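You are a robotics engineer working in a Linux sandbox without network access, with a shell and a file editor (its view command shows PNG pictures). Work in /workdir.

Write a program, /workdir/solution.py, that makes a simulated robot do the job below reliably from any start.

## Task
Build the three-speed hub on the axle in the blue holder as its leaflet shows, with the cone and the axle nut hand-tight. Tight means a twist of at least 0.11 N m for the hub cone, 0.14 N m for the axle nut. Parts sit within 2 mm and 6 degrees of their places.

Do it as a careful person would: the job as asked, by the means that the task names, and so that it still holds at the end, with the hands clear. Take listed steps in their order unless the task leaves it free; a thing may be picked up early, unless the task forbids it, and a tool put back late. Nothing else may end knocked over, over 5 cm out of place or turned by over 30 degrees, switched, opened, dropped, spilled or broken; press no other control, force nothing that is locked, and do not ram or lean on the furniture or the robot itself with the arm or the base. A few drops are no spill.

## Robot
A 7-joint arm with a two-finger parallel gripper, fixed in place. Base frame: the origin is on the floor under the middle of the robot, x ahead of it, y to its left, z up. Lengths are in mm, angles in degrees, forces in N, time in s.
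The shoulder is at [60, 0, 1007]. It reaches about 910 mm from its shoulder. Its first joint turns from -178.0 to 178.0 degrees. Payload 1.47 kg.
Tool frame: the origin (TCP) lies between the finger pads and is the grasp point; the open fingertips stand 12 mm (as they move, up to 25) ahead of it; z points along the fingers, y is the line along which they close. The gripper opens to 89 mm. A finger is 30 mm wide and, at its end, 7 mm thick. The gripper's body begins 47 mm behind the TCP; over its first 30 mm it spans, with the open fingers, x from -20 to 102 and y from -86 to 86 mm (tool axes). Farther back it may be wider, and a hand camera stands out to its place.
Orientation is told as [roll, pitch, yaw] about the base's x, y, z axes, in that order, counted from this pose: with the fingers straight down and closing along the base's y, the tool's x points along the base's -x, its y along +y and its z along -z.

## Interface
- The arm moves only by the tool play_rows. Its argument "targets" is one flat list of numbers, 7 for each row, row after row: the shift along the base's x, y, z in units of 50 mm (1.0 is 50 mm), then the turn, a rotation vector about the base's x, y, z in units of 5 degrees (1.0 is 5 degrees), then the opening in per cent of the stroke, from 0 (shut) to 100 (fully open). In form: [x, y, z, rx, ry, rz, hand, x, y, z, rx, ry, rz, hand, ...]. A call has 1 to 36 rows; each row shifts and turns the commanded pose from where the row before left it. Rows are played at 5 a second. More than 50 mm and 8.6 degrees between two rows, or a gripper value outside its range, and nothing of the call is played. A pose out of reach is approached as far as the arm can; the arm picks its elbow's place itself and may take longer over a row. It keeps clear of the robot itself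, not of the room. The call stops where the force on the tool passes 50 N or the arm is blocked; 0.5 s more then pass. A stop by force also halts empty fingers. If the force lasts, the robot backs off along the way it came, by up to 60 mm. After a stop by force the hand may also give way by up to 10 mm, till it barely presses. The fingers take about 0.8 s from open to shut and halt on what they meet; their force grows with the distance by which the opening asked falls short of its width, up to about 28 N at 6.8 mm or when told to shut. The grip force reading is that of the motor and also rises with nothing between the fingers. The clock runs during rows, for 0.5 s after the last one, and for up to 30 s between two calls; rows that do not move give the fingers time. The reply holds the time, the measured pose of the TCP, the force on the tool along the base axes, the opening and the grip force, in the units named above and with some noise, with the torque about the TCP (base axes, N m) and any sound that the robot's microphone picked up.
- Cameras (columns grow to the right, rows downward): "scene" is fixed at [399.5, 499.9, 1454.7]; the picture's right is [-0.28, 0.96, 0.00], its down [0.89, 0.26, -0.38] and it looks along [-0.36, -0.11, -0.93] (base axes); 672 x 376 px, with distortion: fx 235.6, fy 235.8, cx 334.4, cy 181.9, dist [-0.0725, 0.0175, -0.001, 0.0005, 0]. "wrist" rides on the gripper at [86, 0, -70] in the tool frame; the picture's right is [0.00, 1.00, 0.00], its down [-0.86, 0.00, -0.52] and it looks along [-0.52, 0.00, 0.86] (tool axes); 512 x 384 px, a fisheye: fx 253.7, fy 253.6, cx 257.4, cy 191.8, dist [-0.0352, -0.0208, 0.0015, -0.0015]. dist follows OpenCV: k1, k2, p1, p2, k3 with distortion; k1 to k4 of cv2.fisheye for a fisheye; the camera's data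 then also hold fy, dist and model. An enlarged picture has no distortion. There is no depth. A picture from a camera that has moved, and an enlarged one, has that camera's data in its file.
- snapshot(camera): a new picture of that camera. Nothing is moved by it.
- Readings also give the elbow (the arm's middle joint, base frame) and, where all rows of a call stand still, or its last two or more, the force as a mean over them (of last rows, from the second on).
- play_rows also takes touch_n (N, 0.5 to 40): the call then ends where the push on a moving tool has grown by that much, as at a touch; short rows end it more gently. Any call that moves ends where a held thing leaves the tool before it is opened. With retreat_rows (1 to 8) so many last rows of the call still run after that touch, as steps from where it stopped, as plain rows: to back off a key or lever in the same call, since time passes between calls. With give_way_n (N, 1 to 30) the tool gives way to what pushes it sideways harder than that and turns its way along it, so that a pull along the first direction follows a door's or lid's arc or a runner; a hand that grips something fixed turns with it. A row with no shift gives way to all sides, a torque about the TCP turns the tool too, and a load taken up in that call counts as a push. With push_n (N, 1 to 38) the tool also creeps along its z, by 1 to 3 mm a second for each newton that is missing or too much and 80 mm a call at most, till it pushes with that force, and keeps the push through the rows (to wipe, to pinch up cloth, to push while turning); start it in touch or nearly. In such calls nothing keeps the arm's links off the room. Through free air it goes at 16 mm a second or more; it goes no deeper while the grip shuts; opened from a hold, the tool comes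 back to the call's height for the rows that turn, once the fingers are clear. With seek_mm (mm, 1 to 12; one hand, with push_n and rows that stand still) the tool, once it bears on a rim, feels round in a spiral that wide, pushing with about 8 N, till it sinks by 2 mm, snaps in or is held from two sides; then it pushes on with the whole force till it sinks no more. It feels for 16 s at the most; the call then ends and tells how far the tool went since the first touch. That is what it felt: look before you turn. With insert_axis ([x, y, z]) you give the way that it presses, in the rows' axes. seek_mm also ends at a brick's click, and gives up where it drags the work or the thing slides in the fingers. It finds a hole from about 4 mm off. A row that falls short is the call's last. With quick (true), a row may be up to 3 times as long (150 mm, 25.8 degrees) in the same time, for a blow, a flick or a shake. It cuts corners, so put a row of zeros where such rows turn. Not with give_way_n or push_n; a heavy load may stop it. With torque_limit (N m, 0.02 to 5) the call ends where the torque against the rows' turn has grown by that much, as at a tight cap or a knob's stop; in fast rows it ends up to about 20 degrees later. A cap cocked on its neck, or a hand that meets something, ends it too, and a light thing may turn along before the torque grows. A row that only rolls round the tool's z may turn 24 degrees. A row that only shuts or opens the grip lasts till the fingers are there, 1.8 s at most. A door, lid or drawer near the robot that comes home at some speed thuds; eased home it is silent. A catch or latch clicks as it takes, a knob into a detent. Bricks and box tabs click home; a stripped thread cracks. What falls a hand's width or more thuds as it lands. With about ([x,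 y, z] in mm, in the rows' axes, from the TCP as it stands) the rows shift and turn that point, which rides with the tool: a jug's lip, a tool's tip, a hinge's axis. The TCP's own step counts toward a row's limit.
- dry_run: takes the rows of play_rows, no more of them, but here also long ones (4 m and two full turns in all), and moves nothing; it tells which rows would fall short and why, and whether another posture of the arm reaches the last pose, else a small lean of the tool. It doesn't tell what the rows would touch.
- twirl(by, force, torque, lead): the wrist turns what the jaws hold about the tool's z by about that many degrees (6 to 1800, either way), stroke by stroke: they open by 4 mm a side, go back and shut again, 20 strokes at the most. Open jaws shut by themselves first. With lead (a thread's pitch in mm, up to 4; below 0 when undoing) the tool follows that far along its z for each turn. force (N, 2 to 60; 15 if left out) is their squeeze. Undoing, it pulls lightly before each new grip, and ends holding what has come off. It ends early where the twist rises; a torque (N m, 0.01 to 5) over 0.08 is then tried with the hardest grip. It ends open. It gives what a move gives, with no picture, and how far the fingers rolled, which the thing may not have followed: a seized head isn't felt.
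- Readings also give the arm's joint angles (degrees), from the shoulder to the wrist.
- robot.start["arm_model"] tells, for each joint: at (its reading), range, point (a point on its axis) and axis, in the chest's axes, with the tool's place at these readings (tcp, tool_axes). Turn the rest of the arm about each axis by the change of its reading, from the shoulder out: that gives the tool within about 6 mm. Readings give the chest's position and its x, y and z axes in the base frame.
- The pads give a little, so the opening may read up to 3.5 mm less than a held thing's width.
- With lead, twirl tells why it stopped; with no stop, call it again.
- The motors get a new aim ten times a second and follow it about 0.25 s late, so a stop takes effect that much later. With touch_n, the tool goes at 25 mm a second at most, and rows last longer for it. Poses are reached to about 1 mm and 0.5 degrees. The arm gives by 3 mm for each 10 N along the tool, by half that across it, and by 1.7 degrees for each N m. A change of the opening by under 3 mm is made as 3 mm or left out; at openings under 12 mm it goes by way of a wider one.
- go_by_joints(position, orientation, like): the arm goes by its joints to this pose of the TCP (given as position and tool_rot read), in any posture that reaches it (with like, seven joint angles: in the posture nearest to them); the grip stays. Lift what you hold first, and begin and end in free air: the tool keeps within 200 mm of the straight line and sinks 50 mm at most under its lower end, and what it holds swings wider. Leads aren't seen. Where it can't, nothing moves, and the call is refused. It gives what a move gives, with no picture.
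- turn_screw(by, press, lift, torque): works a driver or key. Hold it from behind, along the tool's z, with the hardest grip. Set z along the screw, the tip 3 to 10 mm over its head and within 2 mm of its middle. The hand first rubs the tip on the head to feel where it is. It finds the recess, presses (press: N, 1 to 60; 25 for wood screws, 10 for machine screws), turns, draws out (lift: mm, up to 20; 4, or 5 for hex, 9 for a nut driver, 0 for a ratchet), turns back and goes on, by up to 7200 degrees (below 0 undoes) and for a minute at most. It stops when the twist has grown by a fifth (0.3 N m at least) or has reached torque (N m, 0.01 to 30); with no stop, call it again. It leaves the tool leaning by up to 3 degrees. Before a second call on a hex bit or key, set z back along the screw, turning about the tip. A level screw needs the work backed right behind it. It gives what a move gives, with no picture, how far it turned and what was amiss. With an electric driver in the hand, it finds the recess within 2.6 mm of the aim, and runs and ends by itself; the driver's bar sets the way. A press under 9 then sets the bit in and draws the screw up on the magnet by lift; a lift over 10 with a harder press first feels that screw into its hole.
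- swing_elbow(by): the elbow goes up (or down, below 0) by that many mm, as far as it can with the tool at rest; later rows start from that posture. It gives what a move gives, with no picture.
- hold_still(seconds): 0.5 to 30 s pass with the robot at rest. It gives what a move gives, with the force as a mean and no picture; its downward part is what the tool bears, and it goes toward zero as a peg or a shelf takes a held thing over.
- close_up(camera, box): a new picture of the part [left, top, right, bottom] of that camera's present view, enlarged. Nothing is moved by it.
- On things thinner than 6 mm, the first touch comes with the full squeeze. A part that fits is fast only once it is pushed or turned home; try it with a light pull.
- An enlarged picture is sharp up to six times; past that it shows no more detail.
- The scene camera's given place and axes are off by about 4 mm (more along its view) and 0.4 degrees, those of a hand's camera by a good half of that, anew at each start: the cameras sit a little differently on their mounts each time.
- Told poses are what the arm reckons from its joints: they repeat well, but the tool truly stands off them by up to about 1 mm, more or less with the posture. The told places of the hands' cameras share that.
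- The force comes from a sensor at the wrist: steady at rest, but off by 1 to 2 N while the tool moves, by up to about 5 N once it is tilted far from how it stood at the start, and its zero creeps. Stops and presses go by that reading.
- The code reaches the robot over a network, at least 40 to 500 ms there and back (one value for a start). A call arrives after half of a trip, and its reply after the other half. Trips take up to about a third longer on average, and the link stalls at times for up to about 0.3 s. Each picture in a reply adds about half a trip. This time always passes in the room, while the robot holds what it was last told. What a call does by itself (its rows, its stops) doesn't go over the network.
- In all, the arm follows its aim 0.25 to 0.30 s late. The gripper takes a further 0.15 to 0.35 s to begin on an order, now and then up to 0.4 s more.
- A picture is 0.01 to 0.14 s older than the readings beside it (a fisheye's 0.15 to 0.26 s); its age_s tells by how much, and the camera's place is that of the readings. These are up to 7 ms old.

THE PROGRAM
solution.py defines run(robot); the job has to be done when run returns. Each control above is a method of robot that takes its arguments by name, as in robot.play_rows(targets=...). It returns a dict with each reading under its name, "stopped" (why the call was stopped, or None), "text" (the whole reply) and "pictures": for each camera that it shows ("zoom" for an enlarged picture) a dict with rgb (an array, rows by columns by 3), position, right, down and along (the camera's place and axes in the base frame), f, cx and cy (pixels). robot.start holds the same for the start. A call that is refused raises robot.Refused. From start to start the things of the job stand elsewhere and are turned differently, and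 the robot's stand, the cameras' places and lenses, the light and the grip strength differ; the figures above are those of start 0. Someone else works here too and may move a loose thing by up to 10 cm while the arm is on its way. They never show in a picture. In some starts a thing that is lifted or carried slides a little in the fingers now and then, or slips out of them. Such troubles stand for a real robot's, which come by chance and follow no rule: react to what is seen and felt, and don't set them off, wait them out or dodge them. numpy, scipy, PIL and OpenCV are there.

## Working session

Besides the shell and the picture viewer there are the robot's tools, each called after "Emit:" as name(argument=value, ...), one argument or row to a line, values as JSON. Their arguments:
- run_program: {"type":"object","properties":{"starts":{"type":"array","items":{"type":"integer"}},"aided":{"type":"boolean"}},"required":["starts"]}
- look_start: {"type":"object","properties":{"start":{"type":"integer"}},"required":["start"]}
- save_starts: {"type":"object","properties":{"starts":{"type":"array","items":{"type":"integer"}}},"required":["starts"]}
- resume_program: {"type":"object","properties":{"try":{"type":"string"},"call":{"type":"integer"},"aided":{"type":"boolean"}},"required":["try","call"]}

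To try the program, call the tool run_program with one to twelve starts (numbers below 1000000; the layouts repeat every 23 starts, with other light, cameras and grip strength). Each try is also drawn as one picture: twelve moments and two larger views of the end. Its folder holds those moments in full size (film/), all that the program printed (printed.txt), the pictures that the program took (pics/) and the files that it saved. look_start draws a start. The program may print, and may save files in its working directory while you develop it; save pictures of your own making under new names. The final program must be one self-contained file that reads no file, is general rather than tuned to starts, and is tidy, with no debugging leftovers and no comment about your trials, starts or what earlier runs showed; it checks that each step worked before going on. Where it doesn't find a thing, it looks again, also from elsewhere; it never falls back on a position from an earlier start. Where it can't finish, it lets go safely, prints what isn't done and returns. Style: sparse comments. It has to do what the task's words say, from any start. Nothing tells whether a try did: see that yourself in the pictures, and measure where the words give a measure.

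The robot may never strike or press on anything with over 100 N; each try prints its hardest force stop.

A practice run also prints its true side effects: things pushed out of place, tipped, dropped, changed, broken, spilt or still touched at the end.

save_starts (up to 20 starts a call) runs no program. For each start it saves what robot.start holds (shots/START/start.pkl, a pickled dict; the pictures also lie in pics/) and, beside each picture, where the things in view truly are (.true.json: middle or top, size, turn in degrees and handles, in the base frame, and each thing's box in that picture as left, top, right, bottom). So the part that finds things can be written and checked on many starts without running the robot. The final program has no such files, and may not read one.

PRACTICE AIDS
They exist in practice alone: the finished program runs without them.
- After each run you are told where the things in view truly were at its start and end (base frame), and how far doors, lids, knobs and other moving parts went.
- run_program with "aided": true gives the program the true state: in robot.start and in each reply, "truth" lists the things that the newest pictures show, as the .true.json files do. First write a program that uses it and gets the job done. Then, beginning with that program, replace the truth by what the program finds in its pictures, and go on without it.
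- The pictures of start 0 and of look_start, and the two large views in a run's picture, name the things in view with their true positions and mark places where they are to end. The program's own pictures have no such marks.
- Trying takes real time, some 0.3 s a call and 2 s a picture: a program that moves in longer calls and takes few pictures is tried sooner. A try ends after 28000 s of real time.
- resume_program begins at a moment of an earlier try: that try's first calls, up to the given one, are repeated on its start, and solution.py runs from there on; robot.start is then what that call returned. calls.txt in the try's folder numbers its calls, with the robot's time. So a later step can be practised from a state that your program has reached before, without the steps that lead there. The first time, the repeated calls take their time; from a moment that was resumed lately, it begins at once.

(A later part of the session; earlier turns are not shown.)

```bash
cd /workdir/dev; cat src/00_head.py src/05_log.py src/10_shape.py src/20_parts.py
```

```text
"""Builds the three-speed hub on the axle in the blue holder, in the order of its leaflet.

Lengths are in mm and angles in degrees. A part's pose is [x, y, z of its foot, yaw, lean about x, lean about y].
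"""
from functools import cached_property

import cv2
import numpy as np
from scipy.ndimage import map_coordinates, maximum_filter1d
from scipy.optimize import least_squares
from scipy.spatial.transform import Rotation

UP = np.array([0.0, 0.0, 1.0])
OVER = np.diag([1.0, -1.0, -1.0])


def vec(*values):
    return np.array(values, float)


def turn(rotvec):
    return Rotation.from_rotvec(rotvec, degrees=True).as_matrix()


def turn_between(start, end):
    return Rotation.from_matrix(end @ start.T).as_rotvec(degrees=True)


def wrap(angle, period=360.0):
    return (angle + period / 2) % period - period / 2


def bearing(v):
    return np.degrees(np.arctan2(v[1], v[0]))


def heading(angle):
    return vec(np.cos(np.radians(angle)), np.sin(np.radians(angle)), 0)


def apart(a, b):
    return np.hypot(a[0] - b[0], a[1] - b[1])


def axes_of(pose):
    return turn([pose[4], pose[5], 0]) @ turn([0, 0, pose[3]])


def raised(pose, by):
    return pose + vec(0, 0, by, 0, 0, 0)


def lean_of(pose):
    return np.hypot(pose[4], pose[5])


def pose_from(origin, axes):
    hinge = np.cross(UP, axes[:, 2])
    size = np.linalg.norm(hinge)
    lean = (hinge / size if size > 1e-9 else vec(1, 0, 0)) * np.degrees(np.arctan2(size, axes[2, 2]))
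    return vec(*origin, bearing(turn(-lean) @ axes[:, 0]), lean[0], lean[1])


_LOG = []


def log(*items):
    if not _LOG:
        _LOG.append(open("log.txt", "w"))
    def show(item):
        if isinstance(item, (np.ndarray, list, tuple)):
            return "[" + " ".join(show(v) for v in item) + "]"
        return f"{item:.2f}" if isinstance(item, (float, np.floating)) else str(item)
    print(*map(show, items), file=_LOG[0], flush=True)


def checkpoint(b):
    import pickle
    plain = lambda p: (p.name, p.pose.tolist(), float(p.score))
    state = {k: v for k, v in b.__dict__.items() if k not in ("arm", "loose", "stack", "held", "fixtures")}
    state.update(loose=[plain(p) for p in b.loose], stack=[plain(p) for p in b.stack], held=b.held and plain(b.held),
                 fixtures=np.uint16(b.fixtures))
    arm = {k: getattr(b.arm, k) for k in ("mount", "aim", "aim_axes", "opening", "held_width", "camera_places", "camera_facings")}
    pickle.dump((state, arm), open("state_%07.1f.pkl" % b.arm.reply["time"], "wb"))
    return "t=%.1f" % b.arm.reply["time"]


def truly(b, name):
    return [(t["centre"], t["yaw"], t["tilt"]) for t in b.arm.reply.get("truth", []) if t["name"] == name]


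# ---- Shapes ----

def circle(radius, at=(0, 0)):
    a = np.linspace(0, 2 * np.pi, 120, endpoint=False)
    return np.c_[np.cos(a), np.sin(a)] * radius + at


def repeated(corners, count):
    return np.vstack([np.array(corners) @ turn([0, 0, 360 * k / count])[:2, :2].T for k in range(count)])


def teeth(count, root, tip, root_width, tip_width):
    return repeated([(root, -root_width / 2), (tip, -tip_width / 2), (tip, tip_width / 2), (root, root_width / 2)],
                    count)


def hexagon(flats, at=(0, 0)):
    return repeated([(flats / 2, flats / 12 ** 0.5)], 6) + at


class Shape:
    """Edge model: rims are (radius or outline, z); tubes (bore, radius, foot, top[, x, y]) give sides and hide.
    Rims in under show only from below; a shape without them is the same either way up."""

    def __init__(self, rims, tubes, fold=0, spacing=0.8, under=()):
        self.fold = fold
        self.reversible = not under
        self.spacing = spacing
        self.tubes = np.array([(*tube, 0, 0)[:6] for tube in tubes], float)
        points, tangents = [], []
        for outline, z in [*rims, *under]:
            ring = circle(outline) if np.isscalar(outline) else outline
            steps = np.roll(ring, -1, 0) - ring
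            lengths = np.linalg.norm(steps, axis=1)
            ends = np.cumsum(lengths)
            count = int(ends[-1] / spacing)
            along = (np.arange(count) + 0.5) * ends[-1] / count
            i = np.searchsorted(ends, along)
            way = steps[i] / lengths[i, None]
            points.append(np.c_[ring[i] + way * (along - ends[i] + lengths[i])[:, None], np.full(count, z)])
            tangents.append(np.c_[way, np.zeros(count)])
        self.points, self.tangents = np.vstack(points), np.vstack(tangents)
        self.under = np.arange(len(self.points)) >= sum(map(len, points[:len(rims)]))
        self.radius = np.hypot(*self.points[:, :2].T).max()
        self.height = self.points[:, 2].max()

    def hides(self, points, eye):
        """Which of the points the shape hides from the eye, all in its own frame."""
        rays = eye - points
        rays /= np.linalg.norm(rays, axis=1)[:, None]
        rise = np.where(np.abs(rays[:, 2]) < 1e-6, 1e-6, rays[:, 2])
        flat = (rays[:, :2] ** 2).sum(1) + 1e-12
        hidden = np.zeros(len(points), bool)
        for bore, radius, foot, top, x, y in self.tubes:
            off = points[:, :2] - (x, y)
            middle = -(off * rays[:, :2]).sum(1) / flat
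            miss = (off ** 2).sum(1) - flat * middle ** 2
            outer = np.sqrt(np.maximum((radius - 0.1) ** 2 - miss, 0) / flat)
            inner = np.sqrt(np.maximum((bore + 0.1) ** 2 - miss, 0) / flat)
            levels = (np.array([[foot + 0.1], [top - 0.1]]) - points[:, 2]) / rise
            first, last = np.maximum(levels.min(0), 0), levels.max(0)
            for enter, leave in ((middle - outer, middle - inner), (middle + inner, middle + outer)):
                hidden |= np.minimum(leave, last) > np.maximum(enter, first) + 0.02
        return hidden

    def middle(self, pose):
        return pose[:3] + axes_of(pose)[:, 2] * self.height / 2

    def centred(self, middle, axes):
        return pose_from(middle - axes[:, 2] * self.height / 2, axes)

    def upturned(self, pose):
        return self.centred(self.middle(pose), axes_of(pose) @ OVER)

    def edges(self, eye):
        """Points and tangents of the edges that the eye sees."""
        if self.reversible and eye[2] < self.height / 2:
            points, tangents = self.edges(eye @ OVER + self.height * UP)
            return points @ OVER + self.height * UP, tangents @ OVER
        facing = ~self.under | (eye[2] < self.points[:, 2])
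        points, tangents = [self.points[facing]], [self.tangents[facing]]
        for _, radius, foot, top, x, y in self.tubes:
            to_eye = eye[:2] - (x, y)
            distance = np.linalg.norm(to_eye)
            heights = np.arange(foot + 0.8, top - 0.6, self.spacing * max(1, abs(eye[2] - top) / distance))
            if distance < radius + 15 or not len(heights):
                continue
            for side in (-1, 1):
                at = vec(x, y, 0) + radius * heading(bearing(to_eye) + side * np.degrees(np.arccos(radius / distance)))
                points.append(at + heights[:, None] * UP)
                tangents.append(np.tile(UP, (len(heights), 1)))
        points, tangents = np.vstack(points), np.vstack(tangents)
        seen = ~self.hides(points, eye)
        return points[seen], tangents[seen]


AXLE_TOP = 151.0
PINS = [14.85 * heading(120 * k)[:2] for k in range(3)]
SPROCKET = teeth(18, 33.7, 38.3, 8.7, 3.8)
CORNERS = np.array([(1, 1), (-1, 1), (-1, -1), (1, -1)])
CROSS = repeated([(9.1, -2.95), (16.9, -2.95), (16.9, 2.95), (9.1, 2.95), (7.7, 5.8), (5.8, 7.7)], 4)

HOLDER = Shape([(3.35, AXLE_TOP), (4.7, 149), (11, 45.8), (11, 36), (4.6, 119.5), (CORNERS * (33.9, 47.9), 7)]
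               + [(hexagon(9.8)[:, ::-1] + at, 11.3) for at in CORNERS * (25, 39)],
               [(0, 4.6, 50, 119.5), (0, 4.7, 119.5, 149), (0, 3.8, 149, 150), (0, 11, 36, 45.8)], fold=2)
PIN_TIPS = Shape([(circle(1, at), 21.75) for at in PINS], [(0, 2.03, 14.5, 20.6, *at) for at in PINS],
                 fold=3, spacing=0.25)
AXLE_TIP = Shape([(3.35, 0), (4.7, -2)], [(0, 4.7, -22, -2), (0, 3.8, -2, -1)], spacing=0.5)

SHAPES = {
    "small ball cage": Shape([(12.45, 3.1), (6.9, 3.1), (12.45, 1.8)], [(6.9, 12.45, 1.8, 3.1)], spacing=0.5),
    "sprocket driver": Shape([(14.9, 26.2), (5, 26.2), (18.85, 13.3), (14.9, 13.3), (SPROCKET, 2.9)],
                             [(5, 14.9, 13.3, 26.2), (0, 18.85, 2.9, 13.3), (0, 36.5, 0.5, 2.9)],
                             fold=18, under=[(SPROCKET, 0), (13, 0)]),
    "large ball cage": Shape([(22.15, 3.95), (15.45, 3.95), (22.15, 2.05), (15.45, 2.05)], [(15.45, 22.15, 2.05, 3.95)]),
    "ball ring": Shape([(25.35, 15), (15.45, 15), (28.7, 9.6), (28.7, 0)],
                       [(15.45, 25.35, 9.6, 15), (22.6, 28.7, 0, 9.6)],
                       under=[(22.6, 0), (15.45, 9.6)]),
    "clutch sleeve": Shape([(7.45, 10.6), (7.45, 0.3), (5.85, 11), (5.15, 10)],
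                           [(5.15, 7.45, 0, 10), (5.85, 7.45, 10, 10.6)], spacing=0.5),
    "sliding clutch": Shape([(CROSS, 0), (CROSS, 7.85), (5.7, 7.85), (5.05, 7.4)],
                            [(5.05, 9.6, 0, 7.4)] + [(0, 2.9, 0, 7.5, *(r * heading(90 * k)[:2]))
                                                     for k in range(4) for r in (10.5, 14)], fold=4),
    "planet carrier": Shape([(24.7, 2.65), (24.7, 0), (21.65, 5.9), (5.1, 5.9)]
                            + [(circle(r, at), z) for at in PINS for r, z in ((1, 21.75), (2.03, 5.9))],
                            [(5.1, 24.7, 0, 2.65), (5.1, 21.65, 2.65, 5.9)] + [(0, 2.03, 5.9, 20.2, *at) for at in PINS],
                            fold=3, spacing=0.6, under=[(5.1, 0)]),
    "sun gear": Shape([(teeth(16, 6.45, 8, 2, 0.6), z) for z in (0, 9)] + [(5.9, 9), (5.05, 8.25)],
                      [(5.05, 7.7, 0, 8.25)], fold=16, spacing=0.4),
    "planet gear": Shape([(teeth(14, 5.6, 7.2, 2.1, 0.6), 9), (3.05, 9), (2.25, 8.2)], [(2.25, 7.1, 0, 8.2)],
                         fold=14, spacing=0.4),
    "gear ring": Shape([(25.05, 11.6), (25.05, 0.3), (23.25, 11.6)], [(22.3, 25.05, 0, 11.6)]),
    "carrier cover": Shape([(20.35, 3.1), (20.35, 0), (10, 10.3), (5.1, 10.3)] + [(circle(2.45, at), 3.1) for at in PINS],
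                           [(5.1, 20.35, 0, 3.1), (5.1, 10, 3.1, 10.3)],
                           fold=3, spacing=0.6, under=[(5.1, 0)] + [(circle(2.45, at), 0) for at in PINS]),
    "thrust washer": Shape([(10.95, 2.3), (5.05, 2.3), (10.95, 0.4)], [(5.05, 10.95, 0.4, 2.3)], spacing=0.5),
    "hub shell": Shape([(17.9, 67.3), (14.4, 67.3), (12.95, 66), (28.5, 57), (36.2, 53.8), (36.2, 52.2), (36.2, 6.3),
                        (36.2, 4.6)],
                       [(12.95, 17.9, 57, 66), (14.4, 17.9, 66, 67.3), (0, 28.5, 53.8, 57), (0, 36.2, 52.2, 53.8),
                        (0, 28.4, 0, 52.2), (0, 36.2, 4.6, 6.3)], spacing=1.2, under=[(28.4, 0), (25.7, 0)]),
    "hub cone": Shape([(11.35, 14.5), (11.35, 4), (4.95, 14.3)], [(4.95, 11.35, 4, 14.5), (4.95, 6.4, 0, 4)],
                      spacing=0.5, under=[(6.4, 0), (5.1, 0), (6.4, 4)]),
    "lock washer": Shape([(9.95, 1.7), (5, 1.7), (9.95, 0.3)], [(5, 9.95, 0.3, 1.7)], spacing=0.5),
    "axle nut": Shape([(hexagon(16.95), 7.75), (hexagon(16.95), 0), (4.95, 7.75)], [(4.95, 8.45, 0, 7.75)],
                      fold=6, spacing=0.5),
}


# Colour, the ring that it shows (inner, outer, z), least agreement of edges and of colour.
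LOOKS = {
    "hub shell": ("steel", (5, 36, 55), 0.42, 0.5),
    "sprocket driver": ("grey", (5, 36, 3), 0.36, 0.4),
    "ball ring": ("steel", (15.5, 28, 12), 0.46, 0.55),
    "planet carrier": ("steel", (5, 24.7, 4), 0.44, 0.55),
    "gear ring": ("black", (22, 25.5, 11), 0.39, 0.3),
    "large ball cage": ("balls", (15.5, 22, 4), 0.33, 0.3),
    "carrier cover": ("steel", (5, 20.3, 3), 0.53, 0.6),
    "sliding clutch": ("black", (5, 13, 7.8), 0.3, 0.45),
    "small ball cage": ("balls", (7, 12.5, 3), 0.26, 0.3),
    "hub cone": ("black", (3, 11.4, 12), 0.5, 0.45),
    "thrust washer": ("red", (5, 11, 2), 0.5, 0.6),
    "lock washer": ("steel", (5, 10, 2), 0.58, 0.6),
    "axle nut": ("steel", (5, 9, 7.7), 0.47, 0.45),
    "clutch sleeve": ("copper", (5, 7.5, 11), 0.5, 0.3),
    "sun gear": ("black", (4, 8, 7), 0.18, 0.35),
    "planet gear": ("gold", (2.3, 7, 9), 0.15, 0.45),
}

# Width at which it is held; heights over its foot of the fingers' lowest corner and of their edge at the grip.
HOLDS = {
    "small ball cage": (25, -2.5, -0.8),
    "sprocket driver": (30, 14.5, 17),
    "large ball cage": (44.3, 0.2, 0.8),
    "ball ring": (57.5, 1.2, 3),
    "clutch sleeve": (15, 1.2, 3),
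    "sliding clutch": (33.8, 0.8, 2),
    "planet carrier": (49.5, 0.2, 0.7),
    "sun gear": (15.5, 1, 2.5),
    "planet gear": (14.3, 2.8, 3.8),
    "gear ring": (50, 1.2, 3),
    "carrier cover": (20, 3.7, 4.8),
    "thrust washer": (22, -3.5, -1.8),
    "hub shell": (36, 58, 59.5),
    "hub cone": (22.7, 5, 6.5),
    "lock washer": (20, -3.5, -1.8),
    "axle nut": (17, 1, 2.2),
}
# Width and height of the rim by which a fallen part is held, where that is not the middle of its usual hold.
RIMS = {"sprocket driver": (76, 1.5), "ball ring": (57.5, 4.8), "planet carrier": (49.5, 1.3),
        "carrier cover": (40.7, 1.5), "hub shell": (72.4, 29), "hub cone": (22.7, 9.2)}
PEG_TOP = 19.0
ON_PEGS = ("small ball cage", "thrust washer", "lock washer")


class Part:
    def __init__(self, name, pose, score=0.0):
        self.name, self.pose, self.score = name, pose, score
        self.shape = SHAPES[name]

    @property
    def middle(self):
        return self.shape.middle(self.pose)

    @property
    def hull(self):
        """Points all over the part."""
        ends = [np.c_[circle(radius * share, at)[::5], np.full(24, z)]
                for _, radius, foot, top, *at in self.shape.tubes for z in (foot, top) for share in (0.5, 1)]
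        return np.vstack(ends + [self.shape.points[::5], np.zeros((1, 3))]) @ axes_of(self.pose).T + self.pose[:3]

    def on_peg(self, level):
        return self.name in ON_PEGS and abs(self.pose[2] - level - PEG_TOP) < 2.5

    def in_view(self, view, margin):
        return view.shows(self.middle + np.c_[circle(self.shape.radius + margin), np.zeros(120)]).all()


def screen_of(pose, *tubes):
    """A test for the points that these tubes hide from an eye."""
    solid, axes = Shape([(1, 0)], tubes), axes_of(pose)
    return lambda points, eye: solid.hides((points - pose[:3]) @ axes, (eye - pose[:3]) @ axes)
```

```bash
cd /workdir/dev; cat src/30_vision.py src/40_arm.py
```

```text
# ---- Pictures ----

class View:
    """A picture with its camera; mount is the camera's true shift and turn off the told ones, in its own axes."""

    def __init__(self, picture, mount=np.zeros(6)):
        self.picture = picture
        self.rgb = np.asarray(picture["rgb"])
        self.focal = picture["f"]
        self.centre = vec(picture["cx"], picture["cy"])
        told = np.array([picture["right"], picture["down"], picture["along"]], float).T
        self.told_axes = Rotation.from_matrix(told).as_matrix()
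        self.screens = []
        self.fields = {}
        self.remount(mount)

    def remount(self, mount):
        self.eye = np.array(self.picture["position"], float) + self.told_axes @ mount[:3]
        self.axes = self.told_axes @ turn(mount[3:])

    def project(self, points):
        local = (points - self.eye) @ self.axes
        flat, depth = local[..., :2], local[..., 2:]
        k = self.picture.get("dist")
        if k is None:
            return self.centre + self.focal * flat / np.maximum(depth, 1e-3)
        side = np.linalg.norm(flat, axis=-1, keepdims=True) + 1e-9
        angle = np.arctan2(side, depth)
        r = angle if self.picture["model"] == "fisheye" else np.tan(np.minimum(angle, 1.3))
        r = np.where(angle < 1.2, r * (1 + k[0] * r ** 2 + k[1] * r ** 4), 9)
        return self.centre + self.focal * flat / side * r

    def on_level(self, pixel, z):
        ray = self.axes @ vec(*((pixel - self.centre) / self.focal), 1)
        return self.eye + ray * (z - self.eye[2]) / ray[2]

    def middle_on(self, z):
        return self.on_level(np.array(self.rgb.shape[1::-1]) / 2, z)

    def scale_at(self, point):
        return self.focal / ((point - self.eye) @ self.axes[:, 2])

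    def frames(self, points):
        pixels = self.project(points)
        return ((pixels > 3) & (pixels < np.array(self.rgb.shape[1::-1]) - 4)).all(-1)

    def shows(self, points):
        seen = self.frames(points)
        for screen in self.screens:
            seen &= ~screen(points, self.eye)
        return seen

    def sample(self, image, pixels):
        grid = np.asarray(pixels, np.float32)
        grid = grid if grid.ndim == 3 else grid[None]
        values = cv2.remap(image, grid, None, cv2.INTER_LINEAR, borderMode=cv2.BORDER_REPLICATE)
        return values if np.ndim(pixels) == 3 else values[0]

    @cached_property
    def tones(self):
        smooth = cv2.GaussianBlur(self.rgb.astype(np.float32), (0, 0), 0.7)
        return np.log(smooth + 20)

    def field(self, shrink):
        """Edge directions as doubled angles, of length near 1 on any clear edge."""
        if shrink not in self.fields:
            image = cv2.GaussianBlur(self.tones, (0, 0), 0.5 * shrink)[::shrink, ::shrink]
            gx, gy = cv2.Scharr(image, -1, 1, 0) / 32, cv2.Scharr(image, -1, 0, 1) / 32
            xx, yy, xy = (gx * gx).mean(2), (gy * gy).mean(2), (gx * gy).mean(2)
            power = xx + yy
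            floor = 0.012 ** 2 + 3 * np.median(power) + 0.35 * cv2.GaussianBlur(power, (0, 0), 1.5)
            self.fields[shrink] = np.dstack([xx - yy, 2 * xy]) / (power + floor)[..., None]
        return self.fields[shrink]

    def outline(self, shape, pose):
        """The shape's edges in this picture: own-frame points, pixels and normals."""
        axes = axes_of(pose)
        points, tangents = shape.edges((self.eye - pose[:3]) @ axes)
        world = points @ axes.T + pose[:3]
        seen = self.shows(world)
        pixels = self.project(world[seen])
        way = self.project(world[seen] + 0.1 * tangents[seen] @ axes.T) - pixels
        way /= np.linalg.norm(way, axis=1)[:, None] + 1e-9
        return points[seen], pixels, way[:, ::-1] * (1, -1)

    def shrink_at(self, point):
        return max(1, int(round(self.scale_at(point) / 3.5)))

    def agreement(self, shape, pose):
        """Share of the shape's edges that the picture shows."""
        _, pixels, normals = self.outline(shape, pose)
        if len(pixels) < 20:
            return 0.0
        shrink = self.shrink_at(pose[:3])
        return float((self.sample(self.field(shrink), pixels / shrink) * doubled(normals)).sum(1).mean())

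    def nearest_edges(self, pixels, normals, reach):
        """Distance along each normal to the best edge near by, and how clear that edge is."""
        steps = np.arange(-np.ceil(reach) - 1.5, np.ceil(reach) + 2, 0.5)
        lines = pixels[:, None] + steps[:, None] * normals[:, None]
        side = normals[:, None, ::-1] * (1, -1)
        profile = sum(self.sample(self.tones, lines + k * side) for k in (-1, 0, 1)) / 3
        slope = np.sqrt(((profile[:, 4:] - profile[:, :-4]) ** 2).mean(2)) / 2
        before, here, after, steps = slope[:, :-2], slope[:, 1:-1], slope[:, 2:], steps[3:-3]
        merit = np.sqrt(here) * ((here >= before) & (here > after)) * np.exp(-(steps / reach) ** 2)
        row, best = np.arange(len(pixels)), merit.argmax(1)
        before, here, after = before[row, best], here[row, best], after[row, best]
        fine = np.clip(0.25 * (after - before) / np.maximum(2 * here - before - after, 1e-6), -0.25, 0.25)
        return steps[best] + fine, (merit[row, best] > 0) * here ** 2 / (here ** 2 + 0.025 ** 2)


def doubled(normals):
    return np.c_[normals[:, 0] ** 2 - normals[:, 1] ** 2, 2 * normals[:, 0] * normals[:, 1]].astype(np.float32)


def slide(view, shape, pose, reach):
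    """Slides the shape over its level, up to reach; gives the best agreement and pose."""
    _, pixels, normals = view.outline(shape, pose)
    if len(pixels) < 20:
        return 0.0, pose
    middle = pose[:3] + axes_of(pose)[:, 2] * shape.points[:, 2].mean()
    shrink = view.shrink_at(middle)
    span = int(np.ceil(reach * view.scale_at(middle) / shrink))
    field = np.pad(view.field(shrink).transpose(2, 0, 1), ((0, 0), (span, span + 1), (span, span + 1)))
    size = 2 * span + 1
    total = np.zeros((size, size), np.float32)
    for (u, v), (a, b) in zip(np.rint(pixels / shrink).astype(int).tolist(), doubled(normals).tolist()):
        total += a * field[0, v:v + size, u:u + size] + b * field[1, v:v + size, u:u + size]
    v, u = np.unravel_index(total.argmax(), total.shape)
    moved = pose.copy()
    moved[:3] += view.on_level(view.project(middle) + shrink * vec(u - span, v - span), middle[2]) - middle
    return float(total[v, u]) / len(pixels), moved


def adjust(sightings, start, slack, place, reaches=(0.7, 0.5, 0.35, 0.25, 0.25)):
    """Fits numbers to the edges of (view, shape) pairs. place(numbers) gives the pose for each pair;
    slack is how far each number is likely to be off its start."""
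    slack = np.array(slack, float)
    numbers, free = np.array(start, float), np.flatnonzero(slack)
    for reach in reaches:
        marks, gaps, weights = [], [], []
        for (view, shape), pose in zip(sightings, place(numbers)):
            points, pixels, normals = view.outline(shape, pose)
            scale = view.scale_at(pose[:3])
            marks.append((view, points, normals / scale))
            if len(points):
                width = max(reach * scale, 1.2)
                gap, weight = view.nearest_edges(pixels, normals, 1.5 * width)
                gaps.append(gap / scale)
                weights.append(weight / (1 + (1.5 * gap / width) ** 2) ** 2)
        if not gaps:
            break

        def across(trial):
            return np.concatenate([(view.project(points @ axes_of(pose).T + pose[:3]) * normals).sum(1)
                                   for (view, points, normals), pose in zip(marks, place(trial))])

        base = across(numbers)
        slopes = np.array([(across(numbers + 0.01 * np.eye(len(numbers))[i]) - base) / 0.01 for i in free])
        weighted = slopes * np.concatenate(weights) / 0.25 ** 2
        firm = slack[free] ** -2.0
        numbers[free] += np.linalg.solve(weighted @ slopes.T + np.diag(firm),
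                                         weighted @ np.concatenate(gaps) + firm * (start - numbers)[free])
    place(numbers)
    return numbers


def refine(views, shape, pose, slack=(3, 3, 0, 5, 0, 0)):
    slack = np.array(slack) * (1, 1, 1, shape.fold > 0, 1, 1)
    pose = adjust([(view, shape) for view in views], pose, slack, lambda numbers: [numbers] * len(views))
    return np.mean([view.agreement(shape, pose) for view in views]), pose


def yaw_trials(shape, pose):
    if not shape.fold:
        return [pose]
    count = int(np.clip(2 * np.pi * shape.radius / shape.fold / 0.6, 5, 24))
    return [pose + vec(0, 0, 0, 360 / shape.fold * k / count, 0, 0) for k in range(count)]


def best_of(results):
    return max(results, key=lambda result: result[0])


def match(view, shape, pose, reach, any_yaw=True, slack=(3, 3, 0, 5, 0, 0)):
    trials = yaw_trials(shape, pose) if any_yaw else [pose]
    return refine([view], shape, best_of(slide(view, shape, trial, reach) for trial in trials)[1], slack)


def right_way_up(view, shape, pose, score):
    return shape.reversible or match(view, shape, shape.upturned(pose), 6)[0] < score - 0.1


def solve_mount(views, shape, poses, level):
    """The camera mount under which all views agree on one pose of the shape on that level; gives both."""
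    marks = shape.points[::10]
    seen = [view.project(marks @ axes_of(pose).T + pose[:3]) for view, pose in zip(views, poses)]
    start = np.r_[np.mean(poses, 0)[:2], level, poses[0][3], np.zeros(8)]
    slack = vec(20, 20, 0.01, 10, 0.1, 0.1, 2.5, 2.5, 2.5, 0.3, 0.3, 0.3)

    def place(numbers):
        for view in views:
            view.remount(numbers[6:])
        return [numbers[:6]] * len(views)

    def misfit(numbers):
        world = marks @ axes_of(place(numbers)[0]).T + numbers[:3]
        return np.concatenate([(view.project(world) - pixels).ravel() / 3 for view, pixels in zip(views, seen)]
                              + [(numbers - start) / slack])

    numbers = adjust([(view, shape) for view in views], least_squares(misfit, start).x, slack, place)
    return numbers[6:], numbers[:6]


# ---- Arm ----

CAMERA = vec(86, 0, -70)
PALM = 47.0
STROKE = 88.8


class Trouble(Exception):
    """The job cannot go on."""


class Setback(Trouble):
    """Something went amiss that another attempt may put right."""


def tip_reach(width):
    """How far the fingertips stand ahead of the TCP at this opening."""
    return np.sqrt(54.67 ** 2 - ((width - 18.8) / 2) ** 2) - 29.87


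def hand_axes(facing, lean=0.0):
    """Fingers down with the camera on the side of facing; lean swings the fingertips to that side."""
    return turn([0, 0, facing]) @ turn([0, -lean, 0]) @ OVER


def hand_points(width):
    """Points that fill the fingers, their links, the body and the camera, in the tool's frame."""
    tip, half = tip_reach(width), width / 2
    boxes = [((-15, half, tip - 8), (15, half + 7, tip), 3.5), ((-15, half, -25), (15, half + 16, tip - 8), 6),
             ((-15, half, -75), (15, 54 + 0.38 * width, -25), 9), ((-27, 0, -80), (30, 52, -PALM), 9),
             ((-58, 0, -120), (-30, 18, -81), 9), ((30, 0, -120), (108, 16, -64), 9), ((-45, 0, -290), (45, 52, -80), 15)]
    points = np.vstack([np.stack(np.meshgrid(*[np.linspace(a, b, int((b - a) / step) + 2) for a, b in zip(low, high)]),
                                 -1).reshape(-1, 3) for low, high, step in boxes])
    return np.vstack([points, points * (1, -1, 1)])


class Arm:
    def __init__(self, robot):
        self.robot = robot
        self.mount = np.zeros(6)
        self.note(robot.start)
        self.aim, self.aim_axes = self.at.copy(), self.axes.copy()
        self.opening = STROKE
        self.held_width = 0.0
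        self.lens, self.camera_places, self.camera_facings = robot.start["pictures"]["wrist"], [], []
        self.note_camera(View(self.lens))
        joints = np.array(robot.start["arm_model"]["point"])
        self.shoulder = joints[0] + robot.start["chest position"]
        self.upper_arm, self.forearm = np.linalg.norm(joints[[3, 5]] - joints[[1, 3]], axis=1)
        self.span = self.upper_arm + self.forearm
        hand = np.array(robot.start["arm_model"]["tcp"]) - joints[5]
        self.hand_length = abs(hand @ robot.start["arm_model"]["axis"][6])
        self.hand_offset = np.sqrt(hand @ hand - self.hand_length ** 2)

    def note(self, reply):
        self.reply = reply
        self.at = np.array(reply["position"], float)
        self.axes = Rotation.from_euler("xyz", reply["tool_rot"], degrees=True).as_matrix() @ hand_axes(180)
        self.force = np.array(reply["force"], float)
        self.twist = reply["ft_torque"][2]
        self.width = reply["grip_width"]
        self.joints = reply["joint angles"]
        self.stopped = reply["stopped"]

    def note_camera(self, view):
        self.camera_places.append((view.picture["position"] - self.at) @ self.axes)
        self.camera_facings.append(self.axes.T @ view.told_axes)

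    def call(self, control, **arguments):
        """Runs a control after which the commanded pose is where the tool stands."""
        self.note(getattr(self.robot, control)(**arguments))
        self.aim, self.aim_axes = self.at.copy(), self.axes.copy()

    def outward(self, point):
        return bearing(point[:2] - self.shoulder[:2])

    def wrist_angle(self, at, axes):
        return wrap(self.outward(at - self.hand_length * axes[:, 2]) - bearing(axes[:, 1]) - 90)

    def wrist(self, at, axes):
        flange = at - self.hand_length * axes[:, 2]
        inward = np.cross(axes[:, 2], np.cross(self.shoulder - flange, axes[:, 2]))
        return flange + self.hand_offset * inward / (np.linalg.norm(inward) + 1e-6)

    def stretch(self, at, axes):
        return np.linalg.norm(self.wrist(at, axes) - self.shoulder)

    def reaches(self, at, axes, spare=6.0):
        return (apart(self.wrist(at, axes), self.shoulder) > 190 and self.stretch(at, axes) < self.span - spare
                and abs(self.wrist_angle(at, axes)) < 160)

    def steady(self, at, axes):
        """With the upper arm upright and the hand in line with the forearm, the arm is near a singular posture."""
        stretch, to_wrist = self.stretch(at, axes), self.wrist(at, axes) - self.shoulder
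        spread = np.arccos(min(1, (self.upper_arm ** 2 + stretch ** 2 - self.forearm ** 2) / (2 * self.upper_arm * stretch)))
        rise = np.arcsin(to_wrist[2] / stretch) + spread
        forearm = to_wrist - self.upper_arm * (np.cos(rise) * heading(bearing(to_wrist)) + np.sin(rise) * UP)
        bend = np.arccos(np.clip(forearm @ axes[:, 2] / np.linalg.norm(forearm), -1, 1))
        return np.hypot(np.degrees(rise) - 80, np.degrees(bend)) > 19

    def forearm_points(self, at, axes):
        wrist = self.wrist(at, axes)
        way = (self.shoulder - wrist) / self.stretch(at, axes)
        underside = [55 * (np.cross(way, UP) * np.sin(a) - UP * np.cos(a)) for a in np.linspace(-1.5, 1.5, 13)]
        return (wrist + np.arange(-50, 200, 12)[:, None, None] * way + underside).reshape(-1, 3)

    def within_reach(self, at, axes):
        while self.stretch(at, axes) > self.span - 12:
            at = at - 3 * heading(self.outward(at))
        return at

    def follow(self, poses, step=40.0, rest=0, **options):
        """Plays straight rows through (position, axes) poses; tells whether the call was stopped."""
        rows, at, axes = [], self.aim, self.aim_axes
        hand = float(np.clip(100 * self.opening / STROKE, 0, 100))
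        for next_at, next_axes in poses:
            shift, swing = next_at - at, turn_between(axes, next_axes)
            count = int(max(1, np.ceil(np.linalg.norm(shift) / step), np.ceil(np.linalg.norm(swing) / 8)))
            rows += [[*(shift / count / 50), *(swing / count / 5), hand]] * count
            at, axes = next_at, next_axes
        rows += [[0, 0, 0, 0, 0, 0, hand]] * rest
        for batch in np.array_split(rows, -(-len(rows) // 36)):
            self.note(self.robot.play_rows(targets=batch.ravel().tolist(), **options))
            if self.stopped:
                break
        if self.stopped and shift.any():
            at = at + shift * ((self.at - at) @ shift) / (shift @ shift)
        if (np.linalg.norm(self.at - at) > 4 or np.linalg.norm(turn_between(self.axes, axes)) > 2
                or "the measured one" in (self.stopped or "")):
            at, axes = self.at, self.axes
        self.aim, self.aim_axes = np.array(at, float), axes
        if self.held_width and (self.width < self.held_width - 3.5 or "left the tool" in (self.stopped or "")):
            self.held_width = 0.0
            raise Setback("the part slipped from the fingers")
        return bool(self.stopped)

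    def move(self, at, axes=None, **options):
        return self.follow([(np.array(at, float), self.aim_axes if axes is None else axes)], **options)

    def shift(self, by, **options):
        return self.move(self.aim + by, **options)

    def trust_readings(self, share):
        self.aim = self.aim + share * (self.at - self.aim)
        self.aim_axes = turn(share * turn_between(self.aim_axes, self.axes)) @ self.aim_axes

    def swing_to(self, start, end, count=1):
        """Poses between two poses that turn the wrist the way its range allows, and mostly while it leans little."""
        (at, axes), (end_at, end_axes) = start, end
        facing, end_facing = bearing(axes[:, 1]) + 90, bearing(end_axes[:, 1]) + 90
        lean, end_lean = np.degrees(np.arcsin([axes[2, 0], end_axes[2, 0]]))
        rough = (wrap(self.outward(end_at) - self.outward(at))
                 + self.wrist_angle(at, axes) - self.wrist_angle(end_at, end_axes))
        swing = rough + wrap(end_facing - facing - rough)
        early = np.clip((abs(end_lean) - abs(lean)) / 40, -1, 1)
        pace = np.hypot(swing * (1 + abs(early)), end_lean - lean)
        count = int(max(count, np.linalg.norm(end_at - at) // 30 + 1, pace // 7.5 + 1))
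        return [(at + (end_at - at) * k, hand_axes(facing + swing * k * (1 + early * (1 - k)), lean + (end_lean - lean) * k))
                for k in np.arange(1, count) / count] + [end]

    def grip(self, opening):
        self.opening = float(np.clip(opening, 0, STROKE))
        self.move(self.aim, rest=2)

    def settle(self, at, axes, within=0.3, tries=8):
        """Comes down on a pose until it stands there; the joints stick at shorter steps."""
        bias = np.zeros(3)
        for attempt in range(tries):
            dodge = heading(self.outward(at) + 90) * 2.0 * (attempt > 0)
            self.follow([(at + bias + dodge + 3 * UP, axes), (at + bias + 1.5 * UP, axes), (at + bias, axes)], rest=1)
            if apart(self.at, at) < within * (1 + attempt / tries):
                break
            bias -= (self.at - at) / (attempt + 1.5)

    def snapshot(self, camera):
        return View(self.robot.snapshot(camera=camera)["pictures"][camera], self.mount * (camera == "wrist"))

    def look(self, points, margin):
        """An enlarged wrist picture round these points; the tool's pose is taken anew from its camera."""
        place, facing = np.mean(self.camera_places, 0), Rotation.from_matrix(self.camera_facings).mean().as_matrix()
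        camera_axes = self.axes @ facing
        wide = View(dict(self.lens, position=self.at + self.axes @ place, right=camera_axes[:, 0],
                         down=camera_axes[:, 1], along=camera_axes[:, 2]), self.mount)
        rim = np.vstack([camera_axes.T[:2], -camera_axes.T[:2]]) * margin
        pixels = wide.project((np.atleast_2d(points)[:, None] + rim).reshape(-1, 3))
        middle, half = (pixels.min(0) + pixels.max(0)) / 2, max(np.ptp(pixels, axis=0).max() / 2, 42)
        size = np.array(wide.rgb.shape[1::-1])
        middle = np.clip(middle, 30, size - 30)
        box = [int(v) for v in (*np.maximum(middle - half, 0), *np.minimum(middle + half, size))]
        view = View(self.robot.close_up(camera="wrist", box=box)["pictures"]["zoom"], self.mount)
        self.note_camera(view)
        self.axes = view.told_axes @ facing.T
        self.at = view.picture["position"] - self.axes @ place
        view.screens.append(self.finger_screen())
        return view

    def finger_screen(self):
        at, axes, half, tip = self.at, self.axes, self.width / 2, tip_reach(self.width)

        def hides(points, eye):
            start = (points - at) @ axes
            rays = (eye - at) @ axes - start + 1e-9
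            hidden = np.zeros(points.shape[:-1], bool)
            for near, far in ((half - 0.3, half + 14), (-half + 0.3, -half - 14)):
                a, b = (vec(-16.5, near, -60) - start) / rays, (vec(16.5, far, tip + 0.5) - start) / rays
                hidden |= np.maximum(a, b).min(-1) > np.maximum(np.minimum(a, b).max(-1), 0)
            return hidden

        return hides
```

```bash
cd /workdir/dev; cat src/50_find.py
```

```text
# ---- Finding things ----

BENCH_GUESS = 740.0
BOARD_TOP, OTHERS_TOP = 13.0, 50.0
MAT_FRONT, MAT_END, ZONE_END = -230.0, -345.0, 415.0
NEARLY_LEVEL = [(0, 0)] + [(10, way) for way in range(0, 360, 45)]
MAP_CELL = 2.0
MAP_BACK, MAP_LEFT = np.arange(-300, 420, MAP_CELL), np.arange(-440, 600, MAP_CELL)


def level_grid(origin, angle, along, across):
    a, b = np.meshgrid(along, across, indexing="ij")
    return origin + a[..., None] * heading(angle) + b[..., None] * heading(angle + 90)


def disc(radius):
    return cv2.getStructuringElement(cv2.MORPH_ELLIPSE, (2 * int(radius) + 1,) * 2)


def is_green(rgb):
    r, g, b = np.moveaxis(rgb + 3.0, -1, 0)
    return (g > 1.08 * r) & (g > 1.03 * b)


def blue_plates(view):
    """Rough poses of blue plates of the holder's size on a green mat, the likeliest first."""
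    grid = level_grid(vec(0, 0, BENCH_GUESS + 10), 0, np.arange(-900, 1000, 3.0), np.arange(-950, 950, 3.0))
    top = view.sample(view.rgb, view.project(grid)) * view.shows(grid)[..., None]
    r, g, b = np.moveaxis(top + 3.0, -1, 0)
    blue = cv2.morphologyEx(np.uint8((b > 1.35 * r) & (b > 1.15 * g)), cv2.MORPH_CLOSE, disc(3))
    count, labels, stats, _ = cv2.connectedComponentsWithStats(blue)
    plates = []
    for i in range(1, count):
        area = 9 * stats[i, 4]
        if not 2500 < area < 12000:
            continue
        blob = np.uint8(labels == i)
        green = is_green(top[cv2.dilate(blob, disc(10)) > cv2.dilate(blob, disc(3))]).mean()
        (x, y), (length, width), angle = cv2.minAreaRect(np.float32(grid[blob > 0][:, :2]))
        if green > 0.4:
            plates.append((green - abs(area / 6500 - 1), vec(x, y, BENCH_GUESS, angle + 90 * (length > width), 0, 0)))
    return [pose for _, pose in sorted(plates, key=lambda plate: -plate[0])]


def paints(rgb, mat, scale):
    """Masks of the colours that parts have, told against the mat's colour."""
    ratio = np.log((cv2.GaussianBlur(rgb.astype(np.float32), (0, 0), 0.8) + 2) / np.float32(mat + 2))
    red, light, blue = ratio[..., 0] - ratio[..., 1], ratio[..., 1], ratio[..., 2] - ratio[..., 1]
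    plain = (red > 0.11) & (red < 0.38) & (blue > -0.02) & (blue < 0.42)
    black = (plain & (light < -0.25)) | (plain & (blue > red) & (light < 0.1)) | (light < -1.1)
    steel = plain & (light > -0.6) & (blue < red + 0.01)
    gold = (blue < -0.3) & (blue < -0.95 * red)
    near_gold, near_steel = (cv2.dilate(np.uint8(mask), disc(reach * scale + 0.5)) > 0
                             for mask, reach in ((gold, 1.5), (steel, 2.5)))
    return {"black": black, "steel": steel, "grey": black | steel, "gold": gold, "balls": near_gold & near_steel,
            "copper": (red > 0.42) & (blue < -0.1) & (blue > -0.85 * red),
            "red": (red > 0.62) & (blue < -0.1) & (blue > -0.85 * red),
            "wood": (red > 0.36) & (red < 0.62) & (blue < -0.08) & (blue > -0.8 * red),
            "mat": np.hypot(red, blue) < 0.11}


def cover_of(view, mask, shape, pose, spill=1.0):
    """Share of the shape's silhouette that the mask covers, less its share of a band round it."""
    axes = axes_of(pose)
    middle = shape.middle(pose)
    span = np.linspace(-1, 1, 48) * (np.hypot(shape.radius, shape.height / 2) * 1.05 + 4)
    across = np.linalg.svd((middle - view.eye)[None])[2][1:]
    grid = (middle + span[:, None, None] * across[0] + span[:, None] * across[1]).reshape(-1, 3)
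    inside = shape.hides((2 * grid - view.eye - pose[:3]) @ axes, (view.eye - pose[:3]) @ axes)
    band = cv2.dilate(np.uint8(inside).reshape(48, 48), disc(4 / (span[1] - span[0]) + 0.5)).ravel() > inside
    seen, values = view.shows(grid), view.sample(np.float32(mask), view.project(grid))
    if min((seen & inside).sum(), (seen & band).sum()) < 10:
        return 0.0
    return float(values[seen & inside].mean() - spill * values[seen & band].mean())


def ring_spots(view, mask, inner, outer, z, count=5):
    """Where the mask shows rings of these radii on that level."""
    cell = max(outer / 14, 0.6)
    middle = view.middle_on(z)
    span = 0.9 * len(view.rgb) / view.scale_at(middle)
    grid = level_grid(middle, 0, np.arange(-span, span, cell), np.arange(-span, span, cell))
    top = view.sample(np.float32(mask), view.project(grid)) * view.frames(grid)
    reach = int((outer + 5) / cell)
    r = cell * np.hypot(*np.mgrid[-reach:reach + 1, -reach:reach + 1])
    ring, hole, rim = (r > inner) & (r < outer), r < inner - 1, (r > outer + 1) & (r < outer + 5)
    merit = cv2.filter2D(top, -1, ring / ring.sum() - 0.25 * hole / hole.sum() - 0.75 * rim / rim.sum())
    peaks = (merit > 0.25) & (merit >= cv2.dilate(merit, disc(reach // 2)))
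    return grid[peaks][np.argsort(-merit[peaks])[:count]]


def parts_in(view, mat, level, names=LOOKS):
    """The upright parts that a picture of the bench shows."""
    masks, found = paints(view.rgb, mat, view.scale_at(view.middle_on(level))), []
    for name in names:
        paint, (inner, outer, z), least_edges, least_cover = LOOKS[name]
        for spot in ring_spots(view, masks[paint], inner, outer, level + z):
            part = Part(name, np.r_[spot - z * UP, 0, 0, 0])
            around = view.project(spot + np.c_[circle(outer + 5), np.zeros(120)])
            if name in ON_PEGS and view.sample(np.float32(masks["wood"]), around).mean() > 0.4:
                part.pose[:3] = view.on_level(view.project(spot), level + PEG_TOP + z) - z * UP
            if any(apart(other.pose, spot) < other.shape.radius > outer + 10 for other in found) or not part.in_view(view, 1):
                continue
            if part.shape.fold != 4 and cover_of(view, masks[paint], part.shape, part.pose) < 0.6 * least_cover:
                continue
            edges, part.pose = match(view, part.shape, part.pose, 3)
            cover = cover_of(view, masks[paint], part.shape, part.pose)
            if edges > least_edges and cover > least_cover:
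                part.score = edges + cover / 2 + part.shape.radius / 200
                found.append(part)
    return distinct(found)


def distinct(parts):
    kept = []
    for part in sorted(parts, key=lambda part: -part.score):
        if all(apart(part.pose, other.pose) > max(part.shape.radius, other.shape.radius) + 2 for other in kept):
            kept.append(part)
    return kept


def blob_middles(views, masks, radius, grid, count=3):
    """The points of the grid at which all views show a blob of that size."""
    r = np.hypot(*np.mgrid[-13:14, -13:14])
    kernel = (r < 8) / (r < 8).sum() - (abs(r - 11.5) < 2) / (abs(r - 11.5) < 2).sum()
    votes = []
    for view, mask in zip(views, masks):
        shrink = 8 / (radius * view.scale_at(grid.mean(0)))
        small = cv2.resize(np.float32(mask), None, fx=shrink, fy=shrink, interpolation=cv2.INTER_AREA)
        pixels = (view.project(grid) + 0.5) * shrink - 0.5
        blobs = cv2.filter2D(small, -1, kernel, borderType=cv2.BORDER_CONSTANT)
        votes.append(map_coordinates(blobs, pixels.T[::-1], order=1) * view.frames(grid))
    votes, middles = np.mean(votes, 0) + np.min(votes, 0), []
    while len(middles) < count and votes.max() > 0.25:
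        middles.append(grid[votes.argmax()])
        votes[np.linalg.norm((grid - middles[-1]) * (1, 1, 0.4), axis=1) < 1.3 * radius] = 0
    return middles


def fill_blob(views, masks, shape, middle, axes, may_tilt=True):
    """Moves the shape until its silhouettes match the masks."""
    def cover(middle, axes):
        return sum(cover_of(view, mask, shape, shape.centred(middle, axes)) for view, mask in zip(views, masks))

    best = cover(middle, axes)
    for step in (2, 2, 1, 0.5):
        for way in np.vstack([np.eye(6), -np.eye(6)]) * step * vec(1, 1, 2, 5 * may_tilt, 5 * may_tilt, 0):
            while way.any():
                trial = middle + way[:3], axes @ turn(way[3:])
                score = cover(*trial)
                if score <= best:
                    break
                best, (middle, axes) = score, trial
    return middle, axes


def sharpest(views, shape, middle, trials):
    """The trial axes under which the views show the most edges near that middle, and where the views then put it."""
    slid = [[slide(view, shape, shape.centred(middle, axes), 5) for view in views] for axes in trials]
    best = np.argmax([sum(score for score, _ in results) for results in slid])
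    rays = [shape.middle(pose) - view.eye for view, (_, pose) in zip(views, slid[best])]
    across = [np.eye(3) - np.outer(ray, ray) / (ray @ ray) for ray in rays]
    return np.linalg.solve(sum(across), sum(a @ view.eye for a, view in zip(across, views))), trials[best]


def fit_freely(views, shape, middle, axes):
    """Fits the edges of a shape that may lie any way round; gives their agreement and the pose."""
    def sharpness(trial):
        return sum(slide(view, shape, shape.centred(middle, trial), 1.5)[0] for view in views)

    axes = max((axes @ axes_of(spin) for spin in yaw_trials(shape, np.zeros(6))), key=sharpness)

    def place(numbers):
        return [shape.centred(numbers[:3], axes @ turn(numbers[3:]))] * len(views)

    numbers = adjust([(view, shape) for view in views], np.r_[middle, 0, 0, 0], (3, 3, 3, 10, 10, 5 * (shape.fold > 0)),
                     place, (1.2, 1, 0.7, 0.7, 0.5, 0.35, 0.25, 0.25))
    pose = place(numbers)[0]
    return np.mean([view.agreement(shape, pose) for view in views]), pose


def attitudes(views, masks, shape, middle):
    """Likely ways in which the shape lies in the blob, as (middle, axes): on an end, propped up or on its side."""
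    def cover(axes):
        return sum(cover_of(view, mask, shape, shape.centred(middle, axes)) for view, mask in zip(views, masks))

    for base in (np.eye(3), OVER)[:1 if shape.reversible else 2]:
        yield fill_blob(views, masks, shape, middle, base, False)
        propped = [turn(tilt * heading(way)) @ base for tilt in (15, 30, 50) for way in range(0, 360, 30)]
        yield fill_blob(views, masks, shape, middle, max(propped, key=cover))
        yield sharpest(views, shape, middle, [turn(tilt * heading(way)) @ base for tilt, way in NEARLY_LEVEL])
    ways = range(0, 180 if shape.reversible else 360, 10)
    yield sharpest(views, shape, middle, [turn(90 * heading(way)) for way in ways])


def find_fallen(views, masks, shape, grid):
    """The (merit, pose) of each way in which the shape may lie with its middle among these points."""
    starts = [start for middle in blob_middles(views, masks, shape.radius, grid)
              for start in attitudes(views, masks, shape, middle)]
    centre, reach = grid.mean(0), np.ptp(grid[:, 0]) / 2
    levels = [slide(views[0], shape, vec(*centre[:2], z, 0, 0, 0), reach)[1] for z in np.unique(grid[:, 2])]
    level = max(levels, key=lambda pose: sum(slide(view, shape, pose, 2)[0] for view in views))
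    fits = []
    for start in starts + [(shape.middle(level), np.eye(3))]:
        edges, pose = fit_freely(views, shape, *start)
        cover, colour = (np.mean([cover_of(view, mask, shape, pose, spill) for view, mask in zip(views, masks)])
                         for spill in (1, 0))
        log('  fallen', edges, cover, colour, pose)
        if edges + cover / 2 > 0.62 or (edges > 0.42 and colour > 0.5):
            fits.append((edges + cover / 2, pose))
    return fits


def mat_colour(view):
    return np.median(view.rgb[is_green(view.rgb)], axis=0)


def fixture_heights(views, grid):
    """Heights over the map of what is no loose part: leaflets, boards, the holder and the other job's things."""
    bare, wood = np.zeros((2, *grid.shape[:2]), bool)
    for view in views:
        masks, pixels, framed = paints(view.rgb, mat_colour(view), 1), view.project(grid), view.frames(grid)
        bare |= framed & (view.sample(np.float32(masks["mat"]), pixels) > 0.5)
        wood |= framed & (view.sample(np.float32(masks["wood"]), pixels) > 0.5)
    back, left = np.meshgrid(MAP_BACK, MAP_LEFT, indexing="ij")
    leaflets = cv2.morphologyEx(np.uint8(~bare & (back > 90) & (left > MAT_END)), cv2.MORPH_OPEN, np.ones((45, 45)))
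    heights = np.minimum(2.3 * MAP_CELL * np.cumsum(np.maximum.accumulate(leaflets, 0), 0), 350)
    wood = cv2.morphologyEx(cv2.morphologyEx(np.uint8(wood & ~bare), cv2.MORPH_OPEN, disc(2)), cv2.MORPH_CLOSE, disc(9))
    others = cv2.dilate(cv2.morphologyEx(np.uint8(~bare & (left > ZONE_END)), cv2.MORPH_OPEN, disc(2)), disc(2))
    for area, height in (((wood > 0) & (back > MAT_FRONT) & (left > MAT_END + 20), BOARD_TOP), (others > 0, OTHERS_TOP),
                         ((abs(back) < 35) & (abs(left) < 49), 12), (left < MAT_END - 60, OTHERS_TOP)):
        heights[area] = np.maximum(heights[area], height)
    return np.float32(heights)
```

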